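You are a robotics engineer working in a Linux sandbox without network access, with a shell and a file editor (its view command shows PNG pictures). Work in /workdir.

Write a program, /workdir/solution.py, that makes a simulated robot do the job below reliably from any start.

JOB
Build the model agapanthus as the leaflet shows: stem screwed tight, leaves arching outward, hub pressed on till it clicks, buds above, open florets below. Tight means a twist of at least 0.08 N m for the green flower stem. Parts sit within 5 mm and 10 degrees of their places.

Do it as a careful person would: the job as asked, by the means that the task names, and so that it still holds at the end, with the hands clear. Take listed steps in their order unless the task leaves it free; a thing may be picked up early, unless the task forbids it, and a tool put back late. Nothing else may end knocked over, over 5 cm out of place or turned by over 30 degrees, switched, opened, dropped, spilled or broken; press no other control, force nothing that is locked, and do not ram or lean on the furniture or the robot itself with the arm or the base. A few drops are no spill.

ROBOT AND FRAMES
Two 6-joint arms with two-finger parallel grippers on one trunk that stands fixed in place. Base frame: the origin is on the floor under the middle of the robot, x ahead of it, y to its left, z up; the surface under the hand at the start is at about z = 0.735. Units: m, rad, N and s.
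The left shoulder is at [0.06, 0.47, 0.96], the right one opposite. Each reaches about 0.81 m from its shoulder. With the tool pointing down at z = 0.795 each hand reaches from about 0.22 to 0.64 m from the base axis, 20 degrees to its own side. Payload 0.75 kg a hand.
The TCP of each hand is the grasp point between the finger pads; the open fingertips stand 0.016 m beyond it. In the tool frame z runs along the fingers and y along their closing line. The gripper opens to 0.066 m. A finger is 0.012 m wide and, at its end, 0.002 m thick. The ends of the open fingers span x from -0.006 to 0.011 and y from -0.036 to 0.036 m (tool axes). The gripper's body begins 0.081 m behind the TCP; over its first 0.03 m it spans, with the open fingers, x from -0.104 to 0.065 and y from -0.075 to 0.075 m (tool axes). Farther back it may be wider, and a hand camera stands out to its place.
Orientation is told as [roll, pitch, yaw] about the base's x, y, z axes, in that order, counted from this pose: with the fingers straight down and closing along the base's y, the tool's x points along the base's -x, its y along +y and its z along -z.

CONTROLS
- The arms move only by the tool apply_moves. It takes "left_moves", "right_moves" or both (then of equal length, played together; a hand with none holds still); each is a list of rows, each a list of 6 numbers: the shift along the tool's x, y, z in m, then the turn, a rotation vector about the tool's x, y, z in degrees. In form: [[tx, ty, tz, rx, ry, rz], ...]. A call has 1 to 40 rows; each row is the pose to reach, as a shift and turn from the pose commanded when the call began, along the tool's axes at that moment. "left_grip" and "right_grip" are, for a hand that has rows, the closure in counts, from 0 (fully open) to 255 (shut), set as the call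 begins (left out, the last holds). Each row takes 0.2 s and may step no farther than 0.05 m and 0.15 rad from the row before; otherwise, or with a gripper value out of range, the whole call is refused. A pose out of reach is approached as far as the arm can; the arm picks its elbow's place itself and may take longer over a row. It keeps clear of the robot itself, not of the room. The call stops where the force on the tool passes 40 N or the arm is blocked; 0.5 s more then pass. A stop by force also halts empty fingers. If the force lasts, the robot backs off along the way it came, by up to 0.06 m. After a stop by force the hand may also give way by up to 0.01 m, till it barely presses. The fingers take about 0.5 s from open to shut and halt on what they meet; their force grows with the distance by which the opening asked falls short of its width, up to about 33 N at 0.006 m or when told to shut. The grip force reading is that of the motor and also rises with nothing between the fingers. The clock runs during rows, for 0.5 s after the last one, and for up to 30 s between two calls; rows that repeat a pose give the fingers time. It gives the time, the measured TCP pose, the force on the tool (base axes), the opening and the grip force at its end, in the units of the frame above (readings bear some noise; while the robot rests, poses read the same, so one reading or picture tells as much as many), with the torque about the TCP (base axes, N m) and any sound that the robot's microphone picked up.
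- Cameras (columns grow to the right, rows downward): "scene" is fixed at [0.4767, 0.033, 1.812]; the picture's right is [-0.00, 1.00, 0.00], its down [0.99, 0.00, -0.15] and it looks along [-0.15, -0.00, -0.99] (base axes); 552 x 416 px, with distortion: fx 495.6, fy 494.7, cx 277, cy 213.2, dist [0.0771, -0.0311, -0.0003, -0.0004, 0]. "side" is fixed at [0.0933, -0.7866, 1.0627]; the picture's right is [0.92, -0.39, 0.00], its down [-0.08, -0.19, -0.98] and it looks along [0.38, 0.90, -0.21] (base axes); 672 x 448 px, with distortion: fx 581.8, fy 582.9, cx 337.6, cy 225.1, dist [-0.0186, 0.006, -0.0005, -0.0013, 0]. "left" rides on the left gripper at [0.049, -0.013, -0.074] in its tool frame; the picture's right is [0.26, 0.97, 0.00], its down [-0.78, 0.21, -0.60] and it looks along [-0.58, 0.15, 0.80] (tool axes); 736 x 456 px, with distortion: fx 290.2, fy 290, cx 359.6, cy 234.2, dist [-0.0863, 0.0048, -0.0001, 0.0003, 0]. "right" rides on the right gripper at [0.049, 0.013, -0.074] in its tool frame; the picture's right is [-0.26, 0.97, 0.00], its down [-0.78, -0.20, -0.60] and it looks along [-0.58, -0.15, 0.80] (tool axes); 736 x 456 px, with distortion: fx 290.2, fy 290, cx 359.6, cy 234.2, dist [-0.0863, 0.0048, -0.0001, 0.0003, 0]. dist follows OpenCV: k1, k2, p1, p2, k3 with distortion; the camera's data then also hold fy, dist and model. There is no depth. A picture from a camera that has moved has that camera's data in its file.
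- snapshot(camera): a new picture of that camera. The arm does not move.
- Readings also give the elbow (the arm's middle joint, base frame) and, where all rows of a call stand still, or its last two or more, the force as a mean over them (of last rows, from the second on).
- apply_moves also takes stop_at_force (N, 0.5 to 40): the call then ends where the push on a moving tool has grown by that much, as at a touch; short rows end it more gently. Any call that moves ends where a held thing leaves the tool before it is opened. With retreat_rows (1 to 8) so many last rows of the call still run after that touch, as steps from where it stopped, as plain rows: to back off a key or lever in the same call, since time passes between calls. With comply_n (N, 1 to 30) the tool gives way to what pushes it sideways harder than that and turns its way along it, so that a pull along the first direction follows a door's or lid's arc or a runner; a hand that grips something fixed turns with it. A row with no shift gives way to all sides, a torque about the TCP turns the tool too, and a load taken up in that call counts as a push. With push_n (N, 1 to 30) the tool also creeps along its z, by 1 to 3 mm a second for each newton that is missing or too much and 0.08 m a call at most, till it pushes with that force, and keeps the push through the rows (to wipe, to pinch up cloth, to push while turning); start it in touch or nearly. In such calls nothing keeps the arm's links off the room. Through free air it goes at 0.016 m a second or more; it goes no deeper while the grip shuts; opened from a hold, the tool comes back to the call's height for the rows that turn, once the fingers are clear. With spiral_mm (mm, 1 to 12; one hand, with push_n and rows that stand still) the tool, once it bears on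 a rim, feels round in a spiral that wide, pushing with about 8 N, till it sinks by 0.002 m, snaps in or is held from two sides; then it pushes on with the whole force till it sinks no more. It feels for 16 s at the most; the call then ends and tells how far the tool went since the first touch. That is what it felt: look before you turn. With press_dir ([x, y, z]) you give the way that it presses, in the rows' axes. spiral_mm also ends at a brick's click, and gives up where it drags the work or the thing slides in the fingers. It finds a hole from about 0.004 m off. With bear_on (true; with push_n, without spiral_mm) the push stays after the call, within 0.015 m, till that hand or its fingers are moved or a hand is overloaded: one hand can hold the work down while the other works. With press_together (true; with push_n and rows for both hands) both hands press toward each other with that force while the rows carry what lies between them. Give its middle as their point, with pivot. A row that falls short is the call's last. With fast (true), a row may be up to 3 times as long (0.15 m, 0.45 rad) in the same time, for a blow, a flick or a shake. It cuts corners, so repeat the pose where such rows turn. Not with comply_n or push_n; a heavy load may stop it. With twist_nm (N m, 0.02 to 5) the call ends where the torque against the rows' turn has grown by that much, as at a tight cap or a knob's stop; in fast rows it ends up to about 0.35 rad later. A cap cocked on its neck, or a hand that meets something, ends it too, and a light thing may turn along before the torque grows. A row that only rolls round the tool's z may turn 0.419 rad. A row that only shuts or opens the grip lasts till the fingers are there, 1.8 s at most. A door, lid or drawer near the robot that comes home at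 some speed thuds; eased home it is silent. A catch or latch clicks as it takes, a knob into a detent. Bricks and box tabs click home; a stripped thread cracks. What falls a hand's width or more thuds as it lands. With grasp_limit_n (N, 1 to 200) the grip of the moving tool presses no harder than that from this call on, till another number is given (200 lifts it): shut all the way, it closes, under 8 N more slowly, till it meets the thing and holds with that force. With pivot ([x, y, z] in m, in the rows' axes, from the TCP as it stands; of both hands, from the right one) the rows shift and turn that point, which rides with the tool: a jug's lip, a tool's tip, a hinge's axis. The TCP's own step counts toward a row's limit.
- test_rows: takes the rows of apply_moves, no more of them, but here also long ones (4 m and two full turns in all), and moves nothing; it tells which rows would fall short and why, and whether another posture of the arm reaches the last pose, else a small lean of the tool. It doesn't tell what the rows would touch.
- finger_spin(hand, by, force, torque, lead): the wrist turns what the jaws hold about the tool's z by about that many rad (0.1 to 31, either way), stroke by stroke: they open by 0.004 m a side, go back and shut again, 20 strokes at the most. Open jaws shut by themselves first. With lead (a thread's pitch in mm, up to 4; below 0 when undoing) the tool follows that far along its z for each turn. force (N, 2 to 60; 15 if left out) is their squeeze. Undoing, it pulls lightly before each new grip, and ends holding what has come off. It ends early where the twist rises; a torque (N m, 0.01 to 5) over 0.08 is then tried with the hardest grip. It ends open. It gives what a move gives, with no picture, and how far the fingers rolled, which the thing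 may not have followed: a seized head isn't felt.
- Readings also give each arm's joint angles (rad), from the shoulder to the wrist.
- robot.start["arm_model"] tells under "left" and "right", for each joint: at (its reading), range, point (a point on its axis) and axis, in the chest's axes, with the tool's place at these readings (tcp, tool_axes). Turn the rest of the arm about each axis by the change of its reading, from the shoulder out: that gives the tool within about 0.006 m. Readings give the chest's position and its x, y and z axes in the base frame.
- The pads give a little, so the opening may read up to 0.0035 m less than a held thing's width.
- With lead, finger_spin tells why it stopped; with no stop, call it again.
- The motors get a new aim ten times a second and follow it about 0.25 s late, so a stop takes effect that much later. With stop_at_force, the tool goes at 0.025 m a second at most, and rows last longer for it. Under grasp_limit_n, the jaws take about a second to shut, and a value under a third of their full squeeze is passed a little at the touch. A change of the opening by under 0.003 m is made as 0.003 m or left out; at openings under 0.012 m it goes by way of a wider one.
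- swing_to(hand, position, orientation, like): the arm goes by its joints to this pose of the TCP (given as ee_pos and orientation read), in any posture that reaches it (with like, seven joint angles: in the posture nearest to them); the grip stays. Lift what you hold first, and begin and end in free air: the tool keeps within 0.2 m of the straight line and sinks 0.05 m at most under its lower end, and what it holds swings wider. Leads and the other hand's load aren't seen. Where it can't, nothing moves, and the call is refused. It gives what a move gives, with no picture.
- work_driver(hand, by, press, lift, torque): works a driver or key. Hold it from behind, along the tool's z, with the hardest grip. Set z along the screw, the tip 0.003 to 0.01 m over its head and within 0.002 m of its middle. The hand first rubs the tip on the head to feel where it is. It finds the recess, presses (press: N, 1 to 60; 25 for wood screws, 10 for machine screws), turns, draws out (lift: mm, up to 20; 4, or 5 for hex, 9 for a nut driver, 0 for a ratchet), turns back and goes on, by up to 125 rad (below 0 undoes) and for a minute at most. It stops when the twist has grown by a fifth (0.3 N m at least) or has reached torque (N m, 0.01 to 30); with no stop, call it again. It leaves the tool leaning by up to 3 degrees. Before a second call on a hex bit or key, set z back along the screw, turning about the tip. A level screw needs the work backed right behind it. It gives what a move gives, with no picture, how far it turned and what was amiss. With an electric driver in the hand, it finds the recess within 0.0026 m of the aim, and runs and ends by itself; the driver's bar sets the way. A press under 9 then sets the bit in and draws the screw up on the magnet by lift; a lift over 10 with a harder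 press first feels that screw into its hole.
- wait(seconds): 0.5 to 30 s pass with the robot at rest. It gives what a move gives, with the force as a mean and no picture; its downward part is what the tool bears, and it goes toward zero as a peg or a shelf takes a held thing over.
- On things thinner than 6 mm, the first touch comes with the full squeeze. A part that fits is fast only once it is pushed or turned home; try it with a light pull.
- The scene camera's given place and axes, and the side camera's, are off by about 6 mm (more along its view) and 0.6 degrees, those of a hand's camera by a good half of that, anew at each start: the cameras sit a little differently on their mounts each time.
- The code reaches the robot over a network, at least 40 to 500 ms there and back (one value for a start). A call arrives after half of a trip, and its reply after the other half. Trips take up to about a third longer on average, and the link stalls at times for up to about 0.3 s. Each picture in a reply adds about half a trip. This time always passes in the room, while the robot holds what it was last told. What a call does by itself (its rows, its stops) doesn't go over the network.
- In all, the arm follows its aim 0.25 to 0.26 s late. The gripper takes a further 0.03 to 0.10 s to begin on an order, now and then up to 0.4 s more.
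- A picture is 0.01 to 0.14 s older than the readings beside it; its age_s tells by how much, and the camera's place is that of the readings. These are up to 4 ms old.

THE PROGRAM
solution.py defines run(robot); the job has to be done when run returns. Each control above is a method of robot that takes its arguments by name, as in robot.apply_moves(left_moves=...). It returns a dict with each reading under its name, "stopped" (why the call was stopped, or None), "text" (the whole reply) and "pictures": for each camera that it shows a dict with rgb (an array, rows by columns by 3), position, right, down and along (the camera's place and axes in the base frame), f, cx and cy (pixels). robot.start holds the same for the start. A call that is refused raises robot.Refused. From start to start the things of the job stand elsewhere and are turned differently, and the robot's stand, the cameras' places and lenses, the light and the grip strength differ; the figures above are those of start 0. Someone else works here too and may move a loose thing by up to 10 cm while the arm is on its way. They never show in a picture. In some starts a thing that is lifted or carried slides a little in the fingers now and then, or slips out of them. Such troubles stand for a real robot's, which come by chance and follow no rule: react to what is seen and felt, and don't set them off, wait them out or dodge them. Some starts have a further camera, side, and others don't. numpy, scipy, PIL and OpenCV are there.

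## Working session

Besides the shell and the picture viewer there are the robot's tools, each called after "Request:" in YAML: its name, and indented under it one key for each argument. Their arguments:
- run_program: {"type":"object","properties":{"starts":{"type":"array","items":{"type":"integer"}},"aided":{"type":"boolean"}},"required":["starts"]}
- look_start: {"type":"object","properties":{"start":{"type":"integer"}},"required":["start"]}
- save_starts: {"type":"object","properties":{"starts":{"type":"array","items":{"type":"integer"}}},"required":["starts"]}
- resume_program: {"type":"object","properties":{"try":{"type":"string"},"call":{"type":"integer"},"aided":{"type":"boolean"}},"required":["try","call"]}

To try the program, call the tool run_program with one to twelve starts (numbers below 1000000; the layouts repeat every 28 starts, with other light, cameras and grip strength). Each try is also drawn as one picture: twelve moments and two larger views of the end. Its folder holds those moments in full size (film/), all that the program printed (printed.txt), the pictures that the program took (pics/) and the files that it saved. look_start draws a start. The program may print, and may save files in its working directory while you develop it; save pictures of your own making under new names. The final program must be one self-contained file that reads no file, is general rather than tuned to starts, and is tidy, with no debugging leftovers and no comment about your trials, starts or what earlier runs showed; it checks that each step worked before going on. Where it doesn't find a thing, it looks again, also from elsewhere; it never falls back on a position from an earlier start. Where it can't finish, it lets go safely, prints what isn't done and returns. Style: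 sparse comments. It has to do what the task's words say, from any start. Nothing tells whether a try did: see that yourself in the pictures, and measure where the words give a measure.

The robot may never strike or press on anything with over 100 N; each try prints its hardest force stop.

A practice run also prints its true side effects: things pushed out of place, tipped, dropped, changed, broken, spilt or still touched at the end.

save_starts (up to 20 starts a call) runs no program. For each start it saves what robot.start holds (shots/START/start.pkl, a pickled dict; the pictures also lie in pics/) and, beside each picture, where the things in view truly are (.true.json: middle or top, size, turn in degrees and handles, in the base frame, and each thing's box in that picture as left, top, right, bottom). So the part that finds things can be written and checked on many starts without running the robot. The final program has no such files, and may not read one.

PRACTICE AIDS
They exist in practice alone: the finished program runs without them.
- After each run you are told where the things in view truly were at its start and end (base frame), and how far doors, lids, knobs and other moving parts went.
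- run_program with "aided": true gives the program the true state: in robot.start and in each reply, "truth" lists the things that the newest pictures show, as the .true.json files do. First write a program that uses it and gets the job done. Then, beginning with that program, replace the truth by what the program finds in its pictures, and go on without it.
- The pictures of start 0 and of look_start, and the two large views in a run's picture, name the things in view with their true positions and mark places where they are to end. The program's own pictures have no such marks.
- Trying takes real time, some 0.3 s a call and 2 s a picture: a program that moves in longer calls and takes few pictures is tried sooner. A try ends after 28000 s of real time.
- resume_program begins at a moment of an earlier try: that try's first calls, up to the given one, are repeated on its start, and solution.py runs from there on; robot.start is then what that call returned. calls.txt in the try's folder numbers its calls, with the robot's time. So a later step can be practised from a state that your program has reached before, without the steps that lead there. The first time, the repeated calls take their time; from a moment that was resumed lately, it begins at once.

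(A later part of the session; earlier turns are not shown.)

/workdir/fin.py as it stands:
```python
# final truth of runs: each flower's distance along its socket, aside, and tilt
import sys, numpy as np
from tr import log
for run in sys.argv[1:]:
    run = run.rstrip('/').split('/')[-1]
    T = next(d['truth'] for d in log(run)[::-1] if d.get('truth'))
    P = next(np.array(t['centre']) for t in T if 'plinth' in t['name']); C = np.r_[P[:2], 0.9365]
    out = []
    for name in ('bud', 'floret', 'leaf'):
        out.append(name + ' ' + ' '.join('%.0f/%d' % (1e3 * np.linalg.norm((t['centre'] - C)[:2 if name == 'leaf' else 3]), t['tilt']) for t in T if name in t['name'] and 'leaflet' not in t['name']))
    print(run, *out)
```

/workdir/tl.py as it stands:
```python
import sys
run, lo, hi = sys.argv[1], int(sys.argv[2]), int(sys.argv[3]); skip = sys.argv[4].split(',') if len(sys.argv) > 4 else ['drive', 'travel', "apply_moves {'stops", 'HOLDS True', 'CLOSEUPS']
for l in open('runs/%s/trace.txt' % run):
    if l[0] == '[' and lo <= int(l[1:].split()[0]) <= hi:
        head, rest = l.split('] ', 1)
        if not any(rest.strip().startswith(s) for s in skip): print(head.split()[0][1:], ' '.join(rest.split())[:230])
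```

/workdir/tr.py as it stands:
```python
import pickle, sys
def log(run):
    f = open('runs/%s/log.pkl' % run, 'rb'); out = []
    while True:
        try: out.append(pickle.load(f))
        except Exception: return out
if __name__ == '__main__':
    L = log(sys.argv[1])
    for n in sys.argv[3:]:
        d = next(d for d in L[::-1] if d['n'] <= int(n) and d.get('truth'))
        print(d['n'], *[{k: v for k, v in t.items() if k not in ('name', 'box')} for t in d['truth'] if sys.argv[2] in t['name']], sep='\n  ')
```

Request:
run_program:
  starts: [46,47,49,50,51,52,53,54,56,57,59,60]
  aided: true

```text
start 46: the program ran to its end; ended at 1672 s after 934 calls; force stops 0; side effects: none; picture: runs/041_start46/film.png
truly, at the start (base frame, m): stone plinth middle [0.462, 0.037, 0.761], turned -81.0 degrees; strap leaf middle [0.375, -0.252, 0.786], turned -90.0 degrees; strap leaf middle [0.425, -0.252, 0.786], turned -90.0 degrees; strap leaf middle [0.475, -0.252, 0.786], turned -90.0 degrees; strap leaf middle [0.525, -0.252, 0.786], turned -90.0 degrees; purple bud middle [0.38, 0.448, 0.778], turned -90.0 degrees; purple bud middle [0.38, 0.383, 0.778], turned -90.0 degrees; purple bud middle [0.38, 0.318, 0.778], turned -90.0 degrees; purple bud middle [0.38, 0.253, 0.778], turned -90.0 degrees; purple bud middle [0.45, 0.448, 0.778], turned -90.0 degrees; purple bud middle [0.45, 0.382, 0.778], turned -90.0 degrees; open blue floret middle [0.316, 0.456, 0.745], turned -164.0 degrees; open blue floret middle [0.456, -0.057, 0.745], turned 28.0 degrees; open blue floret middle [0.532, 0.15, 0.745], turned -117.0 degrees; open blue floret middle [0.353, 0.043, 0.745], turned -133.0 degrees; open blue floret middle [0.576,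 0.163, 0.745], turned -12.0 degrees
truly, at the end (base frame, m): stone plinth middle [0.352, 0.093, 0.761], turned -67.0 degrees; strap leaf middle [0.416, 0.12, 0.804], turned 23.0 degrees; strap leaf middle [0.379, 0.029, 0.804], turned -67.0 degrees; strap leaf middle [0.325, 0.157, 0.804], turned 113.0 degrees; strap leaf middle [0.288, 0.067, 0.804], turned -157.0 degrees; purple bud middle [0.367, 0.12, 0.979], turned -105.0 degrees; purple bud middle [0.354, 0.091, 0.989], turned -174.0 degrees; purple bud middle [0.255, 0.162, 0.737], turned -116.0 degrees; purple bud middle [0.382, 0.086, 0.979], turned 18.0 degrees; purple bud middle [0.355, 0.063, 0.979], turned -22.0 degrees; purple bud middle [0.332, 0.115, 0.979], turned -130.0 degrees; open blue floret middle [0.316, 0.456, 0.745], turned -164.0 degrees; open blue floret middle [0.456, -0.057, 0.745], turned 28.0 degrees; open blue floret middle [0.532, 0.15, 0.745], turned -117.0 degrees; open blue floret middle [0.48, 0.286, 0.77], turned -123.0 degrees; open blue floret middle [0.576, 0.163, 0.745], turned -12.0 degrees
DEV STOP

start 47: the program ran to its end; ended at 1973 s after 1080 calls; force stops 0; side effects: none; picture: runs/041_start47/film.png
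truly, at the start (base frame, m): stone plinth middle [0.447, -0.019, 0.761], turned -96.0 degrees; strap leaf middle [0.375, -0.352, 0.786], turned -90.0 degrees; strap leaf middle [0.425, -0.352, 0.786], turned -90.0 degrees; strap leaf middle [0.475, -0.352, 0.786], turned -90.0 degrees; strap leaf middle [0.525, -0.352, 0.786], turned -90.0 degrees; purple bud middle [0.38, 0.348, 0.778], turned -90.0 degrees; purple bud middle [0.38, 0.283, 0.778], turned -90.0 degrees; purple bud middle [0.38, 0.218, 0.778], turned -90.0 degrees; purple bud middle [0.38, 0.153, 0.778], turned -90.0 degrees; purple bud middle [0.45, 0.348, 0.778], turned -90.0 degrees; purple bud middle [0.45, 0.282, 0.778], turned -90.0 degrees; open blue floret middle [0.564, -0.047, 0.745], turned -173.0 degrees; open blue floret middle [0.326, 0.127, 0.745], turned -159.0 degrees; open blue floret middle [0.487, 0.46, 0.737], turned 10.0 degrees; open blue floret middle [0.589, 0.216, 0.745], turned 134.0 degrees; open blue floret middle [0.397, 0.396, 0.745], turned -112.0 degrees
truly, at the end (base frame, m): stone plinth middle [0.368, -0.076, 0.761], turned -115.0 degrees; strap leaf middle [0.431, -0.106, 0.804], turned -25.0 degrees; strap leaf middle [0.398, -0.014, 0.804], turned 65.0 degrees; strap leaf middle [0.306, -0.047, 0.804], turned 155.0 degrees; strap leaf middle [0.338, -0.139, 0.804], turned -115.0 degrees; purple bud middle [0.354, -0.103, 0.979], turned 7.0 degrees; purple bud middle [0.338, -0.073, 0.979], turned -103.0 degrees; purple bud middle [0.361, -0.048, 0.98], turned -110.0 degrees; purple bud middle [0.367, -0.079, 0.989], turned 9.0 degrees; purple bud middle [0.389, -0.098, 0.979], turned -102.0 degrees; purple bud middle [0.394, -0.061, 0.979], turned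 -2.0 degrees; open blue floret middle [0.414, -0.084, 0.958], turned -114.0 degrees; open blue floret middle [0.374, -0.122, 0.958], turned 148.0 degrees; open blue floret middle [0.326, -0.096, 0.958], turned -3.0 degrees; open blue floret middle [0.39, -0.035, 0.958], turned 32.0 degrees; open blue floret middle [0.335, -0.044, 0.958], turned 28.0 degrees
The agapanthus is built.

start 49: the program ran to its end; ended at 1903 s after 1250 calls; force stops 0; side effects: none; picture: runs/041_start49/film.png
truly, at the start (base frame, m): stone plinth middle [0.485, -0.016, 0.761], turned -92.0 degrees; strap leaf middle [0.372, -0.352, 0.786], turned -88.0 degrees; strap leaf middle [0.422, -0.35, 0.786], turned -88.0 degrees; strap leaf middle [0.472, -0.349, 0.786], turned -88.0 degrees; strap leaf middle [0.522, -0.347, 0.786], turned -88.0 degrees; purple bud middle [0.38, 0.348, 0.778], turned -90.0 degrees; purple bud middle [0.38, 0.283, 0.778], turned -90.0 degrees; purple bud middle [0.38, 0.218, 0.778], turned -90.0 degrees; purple bud middle [0.38, 0.153, 0.778], turned -90.0 degrees; purple bud middle [0.45, 0.348, 0.778], turned -90.0 degrees; purple bud middle [0.45, 0.283, 0.778], turned -90.0 degrees; open blue floret middle [0.383, 0.06, 0.745], turned -31.0 degrees; open blue floret middle [0.477, 0.09, 0.745], turned 86.0 degrees; open blue floret middle [0.296, 0.289, 0.745], turned 25.0 degrees; open blue floret middle [0.64, 0.337, 0.745], turned 39.0 degrees; open blue floret middle [0.55, 0.18, 0.76], turned 34.0 degrees
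truly, at the end (base frame, m): stone plinth middle [0.388, -0.096, 0.761], turned -76.0 degrees; strap leaf middle [0.455, -0.079, 0.804], turned 14.0 degrees; strap leaf middle [0.405, -0.163, 0.804], turned -76.0 degrees; strap leaf middle [0.372, -0.029, 0.804], turned 104.0 degrees; strap leaf middle [0.321, -0.113, 0.804], turned -166.0 degrees; purple bud middle [0.382, -0.067, 0.98], turned -108.0 degrees; purple bud middle [0.412, -0.115, 0.979], turned -94.0 degrees; purple bud middle [0.358, -0.096, 0.979], turned -95.0 degrees; purple bud middle [0.385, -0.094, 0.989], turned 4.0 degrees; purple bud middle [0.377, -0.124, 0.979], turned -16.0 degrees; purple bud middle [0.411, -0.078, 0.98], turned 162.0 degrees; open blue floret middle [0.401, -0.141, 0.958], turned -165.0 degrees; open blue floret middle [0.435, -0.097, 0.958], turned -53.0 degrees; open blue floret middle [0.403, -0.052, 0.958], turned 21.0 degrees; open blue floret middle [0.352, -0.067, 0.958], turned 11.0 degrees; open blue floret middle [0.349, -0.12, 0.958], turned -176.0 degrees
The agapanthus is built.

start 50: the program ran to its end; ended at 1660 s after 1123 calls; force stops 0; side effects: none; picture: runs/041_start50/film.png
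truly, at the start (base frame, m): stone plinth middle [0.396, 0.035, 0.761], turned -103.0 degrees; strap leaf middle [0.325, -0.302, 0.786], turned -90.0 degrees; strap leaf middle [0.375, -0.302, 0.786], turned -90.0 degrees; strap leaf middle [0.425, -0.302, 0.786], turned -90.0 degrees; strap leaf middle [0.475, -0.302, 0.786], turned -90.0 degrees; purple bud middle [0.33, 0.398, 0.778], turned -90.0 degrees; purple bud middle [0.33, 0.333, 0.778], turned -90.0 degrees; purple bud middle [0.33, 0.268, 0.778], turned -90.0 degrees; purple bud middle [0.33, 0.203, 0.778], turned -90.0 degrees; purple bud middle [0.4, 0.398, 0.778], turned -90.0 degrees; purple bud middle [0.4, 0.333, 0.778], turned -90.0 degrees; open blue floret middle [0.291, 0.138, 0.745], turned -59.0 degrees; open blue floret middle [0.539, 0.056, 0.745], turned -33.0 degrees; open blue floret middle [0.267, 0.203, 0.745], turned 172.0 degrees; open blue floret middle [0.278, 0.432, 0.745], turned 125.0 degrees; open blue floret middle [0.569, 0.441, 0.745], turned 15.0 degrees
truly, at the end (base frame, m): stone plinth middle [0.315, 0.024, 0.761], turned -103.0 degrees; strap leaf middle [0.383, 0.009, 0.804], turned -13.0 degrees; strap leaf middle [0.247, 0.039, 0.804], turned 167.0 degrees; strap leaf middle [0.33, 0.092, 0.804], turned 77.0 degrees; strap leaf middle [0.299, -0.043, 0.804], turned -103.0 degrees; purple bud middle [0.289, 0.04, 0.979], turned -146.0 degrees; purple bud middle [0.323, 0.053, 0.98], turned -74.0 degrees; purple bud middle [0.292, 0.004, 0.979], turned -48.0 degrees; purple bud middle [0.312, 0.026, 0.989], turned -59.0 degrees; purple bud middle [0.326, -0.004, 0.979], turned -2.0 degrees; purple bud middle [0.345, 0.026, 0.979], turned -5.0 degrees;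 open blue floret middle [0.304, -0.021, 0.958], turned 48.0 degrees; open blue floret middle [0.269, 0.02, 0.959], turned 28.0 degrees; open blue floret middle [0.349, 0.055, 0.958], turned -29.0 degrees; open blue floret middle [0.298, 0.067, 0.958], turned 162.0 degrees; open blue floret middle [0.355, 0.001, 0.958], turned -80.0 degrees
The agapanthus is built.

start 51: the program ran to its end; ended at 1411 s after 797 calls; force stops 0; side effects: none; picture: runs/041_start51/film.png
truly, at the start (base frame, m): stone plinth middle [0.521, 0.055, 0.761], turned -93.0 degrees; strap leaf middle [0.42, -0.232, 0.786], turned -92.0 degrees; strap leaf middle [0.47, -0.233, 0.786], turned -92.0 degrees; strap leaf middle [0.52, -0.235, 0.786], turned -92.0 degrees; strap leaf middle [0.57, -0.236, 0.786], turned -92.0 degrees; purple bud middle [0.43, 0.448, 0.778], turned -90.0 degrees; purple bud middle [0.43, 0.383, 0.778], turned -90.0 degrees; purple bud middle [0.43, 0.318, 0.778], turned -90.0 degrees; purple bud middle [0.43, 0.253, 0.778], turned -90.0 degrees; purple bud middle [0.5, 0.448, 0.778], turned -90.0 degrees; purple bud middle [0.5, 0.383, 0.778], turned -90.0 degrees; open blue floret middle [0.53, 0.155, 0.745], turned 110.0 degrees; open blue floret middle [0.399, 0.195, 0.745], turned -35.0 degrees; open blue floret middle [0.395, 0.532, 0.743], turned -42.0 degrees; open blue floret middle [0.676, 0.395, 0.745], turned -12.0 degrees; open blue floret middle [0.366, 0.374, 0.745], turned -15.0 degrees
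truly, at the end (base frame, m): stone plinth middle [0.402, 0.085, 0.761], turned -102.0 degrees; strap leaf middle [0.47, 0.071, 0.804], turned -12.0 degrees; strap leaf middle [0.417, 0.153, 0.804], turned 78.0 degrees; strap leaf middle [0.389, 0.017, 0.804], turned -102.0 degrees; strap leaf middle [0.334, 0.099, 0.804], turned 168.0 degrees; purple bud middle [0.43, 0.448, 0.778], turned -90.0 degrees; purple bud middle [0.43, 0.383, 0.778], turned -90.0 degrees; purple bud middle [0.43, 0.318, 0.778], turned -90.0 degrees; purple bud middle [0.43, 0.253, 0.778], turned -90.0 degrees; purple bud middle [0.5, 0.448, 0.778], turned -90.0 degrees; purple bud middle [0.5, 0.383, 0.778], turned -90.0 degrees; open blue floret middle [0.53, 0.155, 0.745], turned 110.0 degrees; open blue floret middle [0.399, 0.195, 0.745], turned -35.0 degrees; open blue floret middle [0.395, 0.532, 0.743], turned -42.0 degrees; open blue floret middle [0.676, 0.395, 0.745], turned -12.0 degrees; open blue floret middle [0.366, 0.374, 0.745], turned -15.0 degrees
DEV STOP

start 52: the program ran to its end; ended at 1652 s after 1037 calls; force stops 0; side effects: none; picture: runs/041_start52/film.png
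truly, at the start (base frame, m): stone plinth middle [0.457, -0.049, 0.761], turned -100.0 degrees; strap leaf middle [0.375, -0.352, 0.786], turned -90.0 degrees; strap leaf middle [0.425, -0.352, 0.786], turned -90.0 degrees; strap leaf middle [0.475, -0.352, 0.786], turned -90.0 degrees; strap leaf middle [0.525, -0.352, 0.786], turned -90.0 degrees; purple bud middle [0.38, 0.348, 0.778], turned -90.0 degrees; purple bud middle [0.38, 0.283, 0.778], turned -90.0 degrees; purple bud middle [0.38, 0.218, 0.778], turned -90.0 degrees; purple bud middle [0.38, 0.153, 0.778], turned -90.0 degrees; purple bud middle [0.45, 0.348, 0.778], turned -90.0 degrees; purple bud middle [0.45, 0.283, 0.778], turned -90.0 degrees; open blue floret middle [0.359, -0.062, 0.745], turned -112.0 degrees; open blue floret middle [0.492, 0.097, 0.756], turned 174.0 degrees; open blue floret middle [0.312, 0.391, 0.745], turned 112.0 degrees; open blue floret middle [0.301, 0.089, 0.745], turned 75.0 degrees; open blue floret middle [0.569, -0.141, 0.745], turned -25.0 degrees
truly, at the end (base frame, m): stone plinth middle [0.38, -0.065, 0.761], turned -108.0 degrees; strap leaf middle [0.446, -0.087, 0.804], turned -18.0 degrees; strap leaf middle [0.402, 0.0, 0.804], turned 72.0 degrees; strap leaf middle [0.358, -0.131, 0.804], turned -108.0 degrees; strap leaf middle [0.314, -0.043, 0.804], turned 162.0 degrees; purple bud middle [0.351, -0.075, 0.979], turned 168.0 degrees; purple bud middle [0.362, -0.041, 0.979], turned -121.0 degrees; purple bud middle [0.38, -0.096, 0.979], turned 175.0 degrees; purple bud middle [0.409, -0.076, 0.979], turned -105.0 degrees; purple bud middle [0.399, -0.042, 0.979], turned -142.0 degrees; purple bud middle [0.381, -0.062, 0.989], turned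 143.0 degrees; open blue floret middle [0.406, -0.104, 0.958], turned 174.0 degrees; open blue floret middle [0.425, -0.052, 0.958], turned 67.0 degrees; open blue floret middle [0.381, -0.019, 0.958], turned 58.0 degrees; open blue floret middle [0.352, -0.102, 0.958], turned 103.0 degrees; open blue floret middle [0.336, -0.05, 0.958], turned -120.0 degrees
The agapanthus is built.

start 53: the program ran to its end; ended at 2010 s after 1220 calls; force stops 0; side effects: none; picture: runs/041_start53/film.png
truly, at the start (base frame, m): stone plinth middle [0.467, 0.042, 0.761], turned -77.0 degrees; strap leaf middle [0.375, -0.252, 0.786], turned -90.0 degrees; strap leaf middle [0.425, -0.252, 0.786], turned -90.0 degrees; strap leaf middle [0.475, -0.252, 0.786], turned -90.0 degrees; strap leaf middle [0.525, -0.252, 0.786], turned -90.0 degrees; purple bud middle [0.38, 0.448, 0.778], turned -90.0 degrees; purple bud middle [0.38, 0.383, 0.778], turned -90.0 degrees; purple bud middle [0.38, 0.318, 0.778], turned -90.0 degrees; purple bud middle [0.38, 0.253, 0.778], turned -90.0 degrees; purple bud middle [0.45, 0.448, 0.778], turned -90.0 degrees; purple bud middle [0.45, 0.382, 0.778], turned -90.0 degrees; open blue floret middle [0.325, 0.375, 0.745], turned 175.0 degrees; open blue floret middle [0.303, 0.099, 0.745], turned 61.0 degrees; open blue floret middle [0.373, 0.155, 0.745], turned -124.0 degrees; open blue floret middle [0.383, 0.513, 0.745], turned -78.0 degrees; open blue floret middle [0.68, 0.362, 0.745], turned -176.0 degrees
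truly, at the end (base frame, m): stone plinth middle [0.361, -0.054, 0.761], turned -90.0 degrees; strap leaf middle [0.43, -0.054, 0.804], turned 0.0 degrees; strap leaf middle [0.361, 0.015, 0.804], turned 90.0 degrees; strap leaf middle [0.292, -0.054, 0.804], turned -180.0 degrees; strap leaf middle [0.361, -0.123, 0.804], turned -90.0 degrees; purple bud middle [0.354, -0.026, 0.98], turned -138.0 degrees; purple bud middle [0.331, -0.053, 0.979], turned 165.0 degrees; purple bud middle [0.386, -0.072, 0.979], turned 159.0 degrees; purple bud middle [0.364, -0.057, 0.989], turned 138.0 degrees; purple bud middle [0.351, -0.083, 0.979], turned -43.0 degrees; purple bud middle [0.386, -0.037, 0.979], turned -159.0 degrees; open blue floret middle [0.377, -0.011, 0.959], turned 43.0 degrees; open blue floret middle [0.407, -0.054, 0.958], turned -50.0 degrees; open blue floret middle [0.376, -0.098, 0.958], turned -41.0 degrees; open blue floret middle [0.323, -0.081, 0.958], turned 6.0 degrees; open blue floret middle [0.323, -0.027, 0.958], turned 37.0 degrees
The agapanthus is built.

start 54: the program ran to its end; ended at 1639 s after 1121 calls; force stops 0; side effects: none; picture: runs/041_start54/film.png
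truly, at the start (base frame, m): stone plinth middle [0.49, 0.06, 0.761], turned -104.0 degrees; strap leaf middle [0.375, -0.252, 0.786], turned -90.0 degrees; strap leaf middle [0.425, -0.252, 0.786], turned -90.0 degrees; strap leaf middle [0.475, -0.252, 0.786], turned -90.0 degrees; strap leaf middle [0.525, -0.252, 0.786], turned -90.0 degrees; purple bud middle [0.38, 0.448, 0.778], turned -90.0 degrees; purple bud middle [0.38, 0.383, 0.778], turned -90.0 degrees; purple bud middle [0.38, 0.318, 0.778], turned -90.0 degrees; purple bud middle [0.38, 0.253, 0.778], turned -90.0 degrees; purple bud middle [0.45, 0.448, 0.778], turned -90.0 degrees; purple bud middle [0.45, 0.382, 0.778], turned -90.0 degrees; open blue floret middle [0.587, 0.338, 0.745], turned 130.0 degrees; open blue floret middle [0.335, 0.045, 0.745], turned 139.0 degrees; open blue floret middle [0.632, 0.462, 0.745], turned 128.0 degrees; open blue floret middle [0.297, 0.248, 0.745], turned 11.0 degrees; open blue floret middle [0.57, 0.199, 0.745], turned -56.0 degrees
truly, at the end (base frame, m): stone plinth middle [0.355, 0.059, 0.761], turned -105.0 degrees; strap leaf middle [0.422, 0.041, 0.804], turned -15.0 degrees; strap leaf middle [0.374, 0.125, 0.804], turned 75.0 degrees; strap leaf middle [0.337, -0.008, 0.804], turned -105.0 degrees; strap leaf middle [0.288, 0.077, 0.804], turned 165.0 degrees; purple bud middle [0.327, 0.049, 0.98], turned -144.0 degrees; purple bud middle [0.371, 0.085, 0.979], turned -108.0 degrees; purple bud middle [0.336, 0.081, 0.98], turned -121.0 degrees; purple bud middle [0.357, 0.028, 0.979], turned 2.0 degrees; purple bud middle [0.385, 0.051, 0.979], turned 99.0 degrees; purple bud middle [0.354, 0.062, 0.989], turned -177.0 degrees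; open blue floret middle [0.399, 0.076, 0.958], turned -30.0 degrees; open blue floret middle [0.385, 0.023, 0.958], turned -21.0 degrees; open blue floret middle [0.329, 0.021, 0.959], turned 86.0 degrees; open blue floret middle [0.354, 0.105, 0.958], turned 63.0 degrees; open blue floret middle [0.31, 0.07, 0.958], turned 15.0 degrees
The agapanthus is built.

start 56: the program ran to its end; ended at 1957 s after 1185 calls; force stops 0; side effects: none; picture: runs/041_start56/film.png
truly, at the start (base frame, m): stone plinth middle [0.5, 0.041, 0.761], turned -113.0 degrees; strap leaf middle [0.375, -0.302, 0.786], turned -90.0 degrees; strap leaf middle [0.425, -0.302, 0.786], turned -90.0 degrees; strap leaf middle [0.475, -0.302, 0.786], turned -90.0 degrees; strap leaf middle [0.525, -0.302, 0.786], turned -90.0 degrees; purple bud middle [0.388, 0.398, 0.778], turned -88.0 degrees; purple bud middle [0.389, 0.333, 0.778], turned -88.0 degrees; purple bud middle [0.391, 0.268, 0.778], turned -88.0 degrees; purple bud middle [0.393, 0.203, 0.778], turned -88.0 degrees; purple bud middle [0.458, 0.4, 0.778], turned -88.0 degrees; purple bud middle [0.459, 0.335, 0.778], turned -88.0 degrees; open blue floret middle [0.321, 0.105, 0.745], turned 54.0 degrees; open blue floret middle [0.264, 0.162, 0.739], turned 114.0 degrees; open blue floret middle [0.414, 0.444, 0.745], turned 82.0 degrees; open blue floret middle [0.569, 0.178, 0.745], turned -66.0 degrees; open blue floret middle [0.573, 0.242, 0.745], turned 173.0 degrees
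truly, at the end (base frame, m): stone plinth middle [0.339, -0.04, 0.761], turned -116.0 degrees; strap leaf middle [0.402, -0.069, 0.804], turned -26.0 degrees; strap leaf middle [0.368, 0.023, 0.804], turned 64.0 degrees; strap leaf middle [0.309, -0.102, 0.804], turned -116.0 degrees; strap leaf middle [0.277, -0.009, 0.804], turned 154.0 degrees; purple bud middle [0.346, -0.068, 0.98], turned -51.0 degrees; purple bud middle [0.317, -0.019, 0.98], turned -128.0 degrees; purple bud middle [0.313, -0.055, 0.979], turned -66.0 degrees; purple bud middle [0.341, -0.043, 0.989], turned -64.0 degrees; purple bud middle [0.369, -0.043, 0.98], turned -23.0 degrees; purple bud middle [0.353, -0.013, 0.979], turned -89.0 degrees; open blue floret middle [0.38, -0.019, 0.958], turned -45.0 degrees; open blue floret middle [0.373, -0.071, 0.958], turned 168.0 degrees; open blue floret middle [0.331, 0.006, 0.958], turned 27.0 degrees; open blue floret middle [0.293, -0.034, 0.958], turned -102.0 degrees; open blue floret middle [0.319, -0.082, 0.958], turned -41.0 degrees
The agapanthus is built.

start 57: the program ran to its end; ended at 1635 s after 1084 calls; force stops 0; side effects: none; picture: runs/041_start57/film.png
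truly, at the start (base frame, m): stone plinth middle [0.462, -0.048, 0.761], turned -78.0 degrees; strap leaf middle [0.378, -0.341, 0.786], turned -92.0 degrees; strap leaf middle [0.428, -0.343, 0.786], turned -92.0 degrees; strap leaf middle [0.478, -0.345, 0.786], turned -92.0 degrees; strap leaf middle [0.528, -0.347, 0.786], turned -92.0 degrees; purple bud middle [0.38, 0.348, 0.778], turned -90.0 degrees; purple bud middle [0.38, 0.283, 0.778], turned -90.0 degrees; purple bud middle [0.38, 0.218, 0.778], turned -90.0 degrees; purple bud middle [0.38, 0.153, 0.778], turned -90.0 degrees; purple bud middle [0.45, 0.348, 0.778], turned -90.0 degrees; purple bud middle [0.45, 0.282, 0.778], turned -90.0 degrees; open blue floret middle [0.528, 0.412, 0.745], turned -85.0 degrees; open blue floret middle [0.38, 0.07, 0.745], turned 116.0 degrees; open blue floret middle [0.661, 0.284, 0.745], turned -68.0 degrees; open blue floret middle [0.576, 0.389, 0.745], turned 53.0 degrees; open blue floret middle [0.286, 0.156, 0.745], turned 32.0 degrees
truly, at the end (base frame, m): stone plinth middle [0.422, -0.088, 0.761], turned -84.0 degrees; strap leaf middle [0.491, -0.081, 0.804], turned 6.0 degrees; strap leaf middle [0.415, -0.019, 0.804], turned 96.0 degrees; strap leaf middle [0.353, -0.094, 0.804], turned -174.0 degrees; strap leaf middle [0.43, -0.156, 0.804], turned -84.0 degrees; purple bud middle [0.452, -0.084, 0.979], turned -59.0 degrees; purple bud middle [0.395, -0.073, 0.979], turned -124.0 degrees; purple bud middle [0.426, -0.058, 0.98], turned -47.0 degrees; purple bud middle [0.423, -0.084, 0.989], turned 0.0 degrees; purple bud middle [0.399, -0.107, 0.979], turned -14.0 degrees; purple bud middle [0.432, -0.116, 0.98], turned 26.0 degrees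; open blue floret middle [0.413, -0.133, 0.958], turned -29.0 degrees; open blue floret middle [0.403, -0.045, 0.958], turned 43.0 degrees; open blue floret middle [0.376, -0.09, 0.959], turned 53.0 degrees; open blue floret middle [0.456, -0.056, 0.958], turned -8.0 degrees; open blue floret middle [0.462, -0.111, 0.958], turned 119.0 degrees
The agapanthus is built.

start 59: the program ran to its end; ended at 2259 s after 1261 calls; force stops 0; side effects: none; picture: runs/041_start59/film.png
truly, at the start (base frame, m): stone plinth middle [0.487, 0.045, 0.761], turned -86.0 degrees; strap leaf middle [0.373, -0.222, 0.786], turned -110.0 degrees; strap leaf middle [0.42, -0.239, 0.786], turned -110.0 degrees; strap leaf middle [0.467, -0.256, 0.786], turned -110.0 degrees; strap leaf middle [0.514, -0.274, 0.786], turned -110.0 degrees; purple bud middle [0.393, 0.446, 0.778], turned -89.0 degrees; purple bud middle [0.395, 0.381, 0.778], turned -89.0 degrees; purple bud middle [0.397, 0.316, 0.778], turned -89.0 degrees; purple bud middle [0.398, 0.251, 0.778], turned -89.0 degrees; purple bud middle [0.463, 0.448, 0.778], turned -89.0 degrees; purple bud middle [0.465, 0.383, 0.778], turned -89.0 degrees; open blue floret middle [0.387, -0.061, 0.745], turned -120.0 degrees; open blue floret middle [0.53, 0.144, 0.745], turned 172.0 degrees; open blue floret middle [0.584, 0.427, 0.745], turned -179.0 degrees; open blue floret middle [0.365, 0.129, 0.745], turned -55.0 degrees; open blue floret middle [0.635, 0.359, 0.745], turned -17.0 degrees
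truly, at the end (base frame, m): stone plinth middle [0.347, 0.043, 0.761], turned -88.0 degrees; strap leaf middle [0.416, 0.046, 0.804], turned 2.0 degrees; strap leaf middle [0.35, -0.026, 0.804], turned -88.0 degrees; strap leaf middle [0.345, 0.112, 0.804], turned 92.0 degrees; strap leaf middle [0.278, 0.041, 0.804], turned -178.0 degrees; purple bud middle [0.32, 0.031, 0.98], turned -135.0 degrees; purple bud middle [0.33, 0.067, 0.979], turned -138.0 degrees; purple bud middle [0.351, 0.014, 0.98], turned 142.0 degrees; purple bud middle [0.362, 0.069, 0.98], turned -109.0 degrees; purple bud middle [0.376, 0.034, 0.979], turned 109.0 degrees; purple bud middle [0.345, 0.045, 0.989], turned 171.0 degrees; open blue floret middle [0.376, 0.006, 0.958], turned -154.0 degrees; open blue floret middle [0.346, 0.089, 0.958], turned 19.0 degrees; open blue floret middle [0.391, 0.058, 0.958], turned -11.0 degrees; open blue floret middle [0.302, 0.055, 0.958], turned 60.0 degrees; open blue floret middle [0.321, 0.005, 0.958], turned 26.0 degrees
The agapanthus is built.

start 60: the program ran to its end; ended at 2111 s after 1186 calls; force stops 0; side effects: none; picture: runs/041_start60/film.png
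truly, at the start (base frame, m): stone plinth middle [0.462, -0.047, 0.761], turned -93.0 degrees; strap leaf middle [0.375, -0.33, 0.786], turned -90.0 degrees; strap leaf middle [0.425, -0.33, 0.786], turned -90.0 degrees; strap leaf middle [0.475, -0.331, 0.786], turned -90.0 degrees; strap leaf middle [0.525, -0.331, 0.786], turned -90.0 degrees; purple bud middle [0.38, 0.348, 0.778], turned -90.0 degrees; purple bud middle [0.38, 0.283, 0.778], turned -90.0 degrees; purple bud middle [0.38, 0.218, 0.778], turned -90.0 degrees; purple bud middle [0.38, 0.153, 0.778], turned -90.0 degrees; purple bud middle [0.45, 0.348, 0.778], turned -90.0 degrees; purple bud middle [0.45, 0.283, 0.778], turned -90.0 degrees; open blue floret middle [0.301, 0.347, 0.745], turned 160.0 degrees; open blue floret middle [0.309, 0.251, 0.745], turned 6.0 degrees; open blue floret middle [0.562, 0.083, 0.745], turned -67.0 degrees; open blue floret middle [0.46, 0.109, 0.745], turned -74.0 degrees; open blue floret middle [0.638, 0.231, 0.745], turned 75.0 degrees
truly, at the end (base frame, m): stone plinth middle [0.375, -0.064, 0.761], turned -93.0 degrees; strap leaf middle [0.444, -0.069, 0.804], turned -3.0 degrees; strap leaf middle [0.379, 0.005, 0.804], turned 87.0 degrees; strap leaf middle [0.306, -0.06, 0.804], turned 177.0 degrees; strap leaf middle [0.372, -0.134, 0.804], turned -93.0 degrees; purple bud middle [0.376, -0.034, 0.979], turned -123.0 degrees; purple bud middle [0.347, -0.053, 0.979], turned -147.0 degrees; purple bud middle [0.358, -0.088, 0.98], turned 114.0 degrees; purple bud middle [0.392, -0.089, 0.98], turned -122.0 degrees; purple bud middle [0.405, -0.058, 0.979], turned 138.0 degrees; purple bud middle [0.378, -0.063, 0.989], turned 140.0 degrees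; open blue floret middle [0.405, -0.029, 0.958], turned -28.0 degrees; open blue floret middle [0.418, -0.083, 0.958], turned -53.0 degrees; open blue floret middle [0.349, -0.027, 0.959], turned 1.0 degrees; open blue floret middle [0.329, -0.073, 0.959], turned 51.0 degrees; open blue floret middle [0.37, -0.11, 0.958], turned 56.0 degrees
The agapanthus is built.
```

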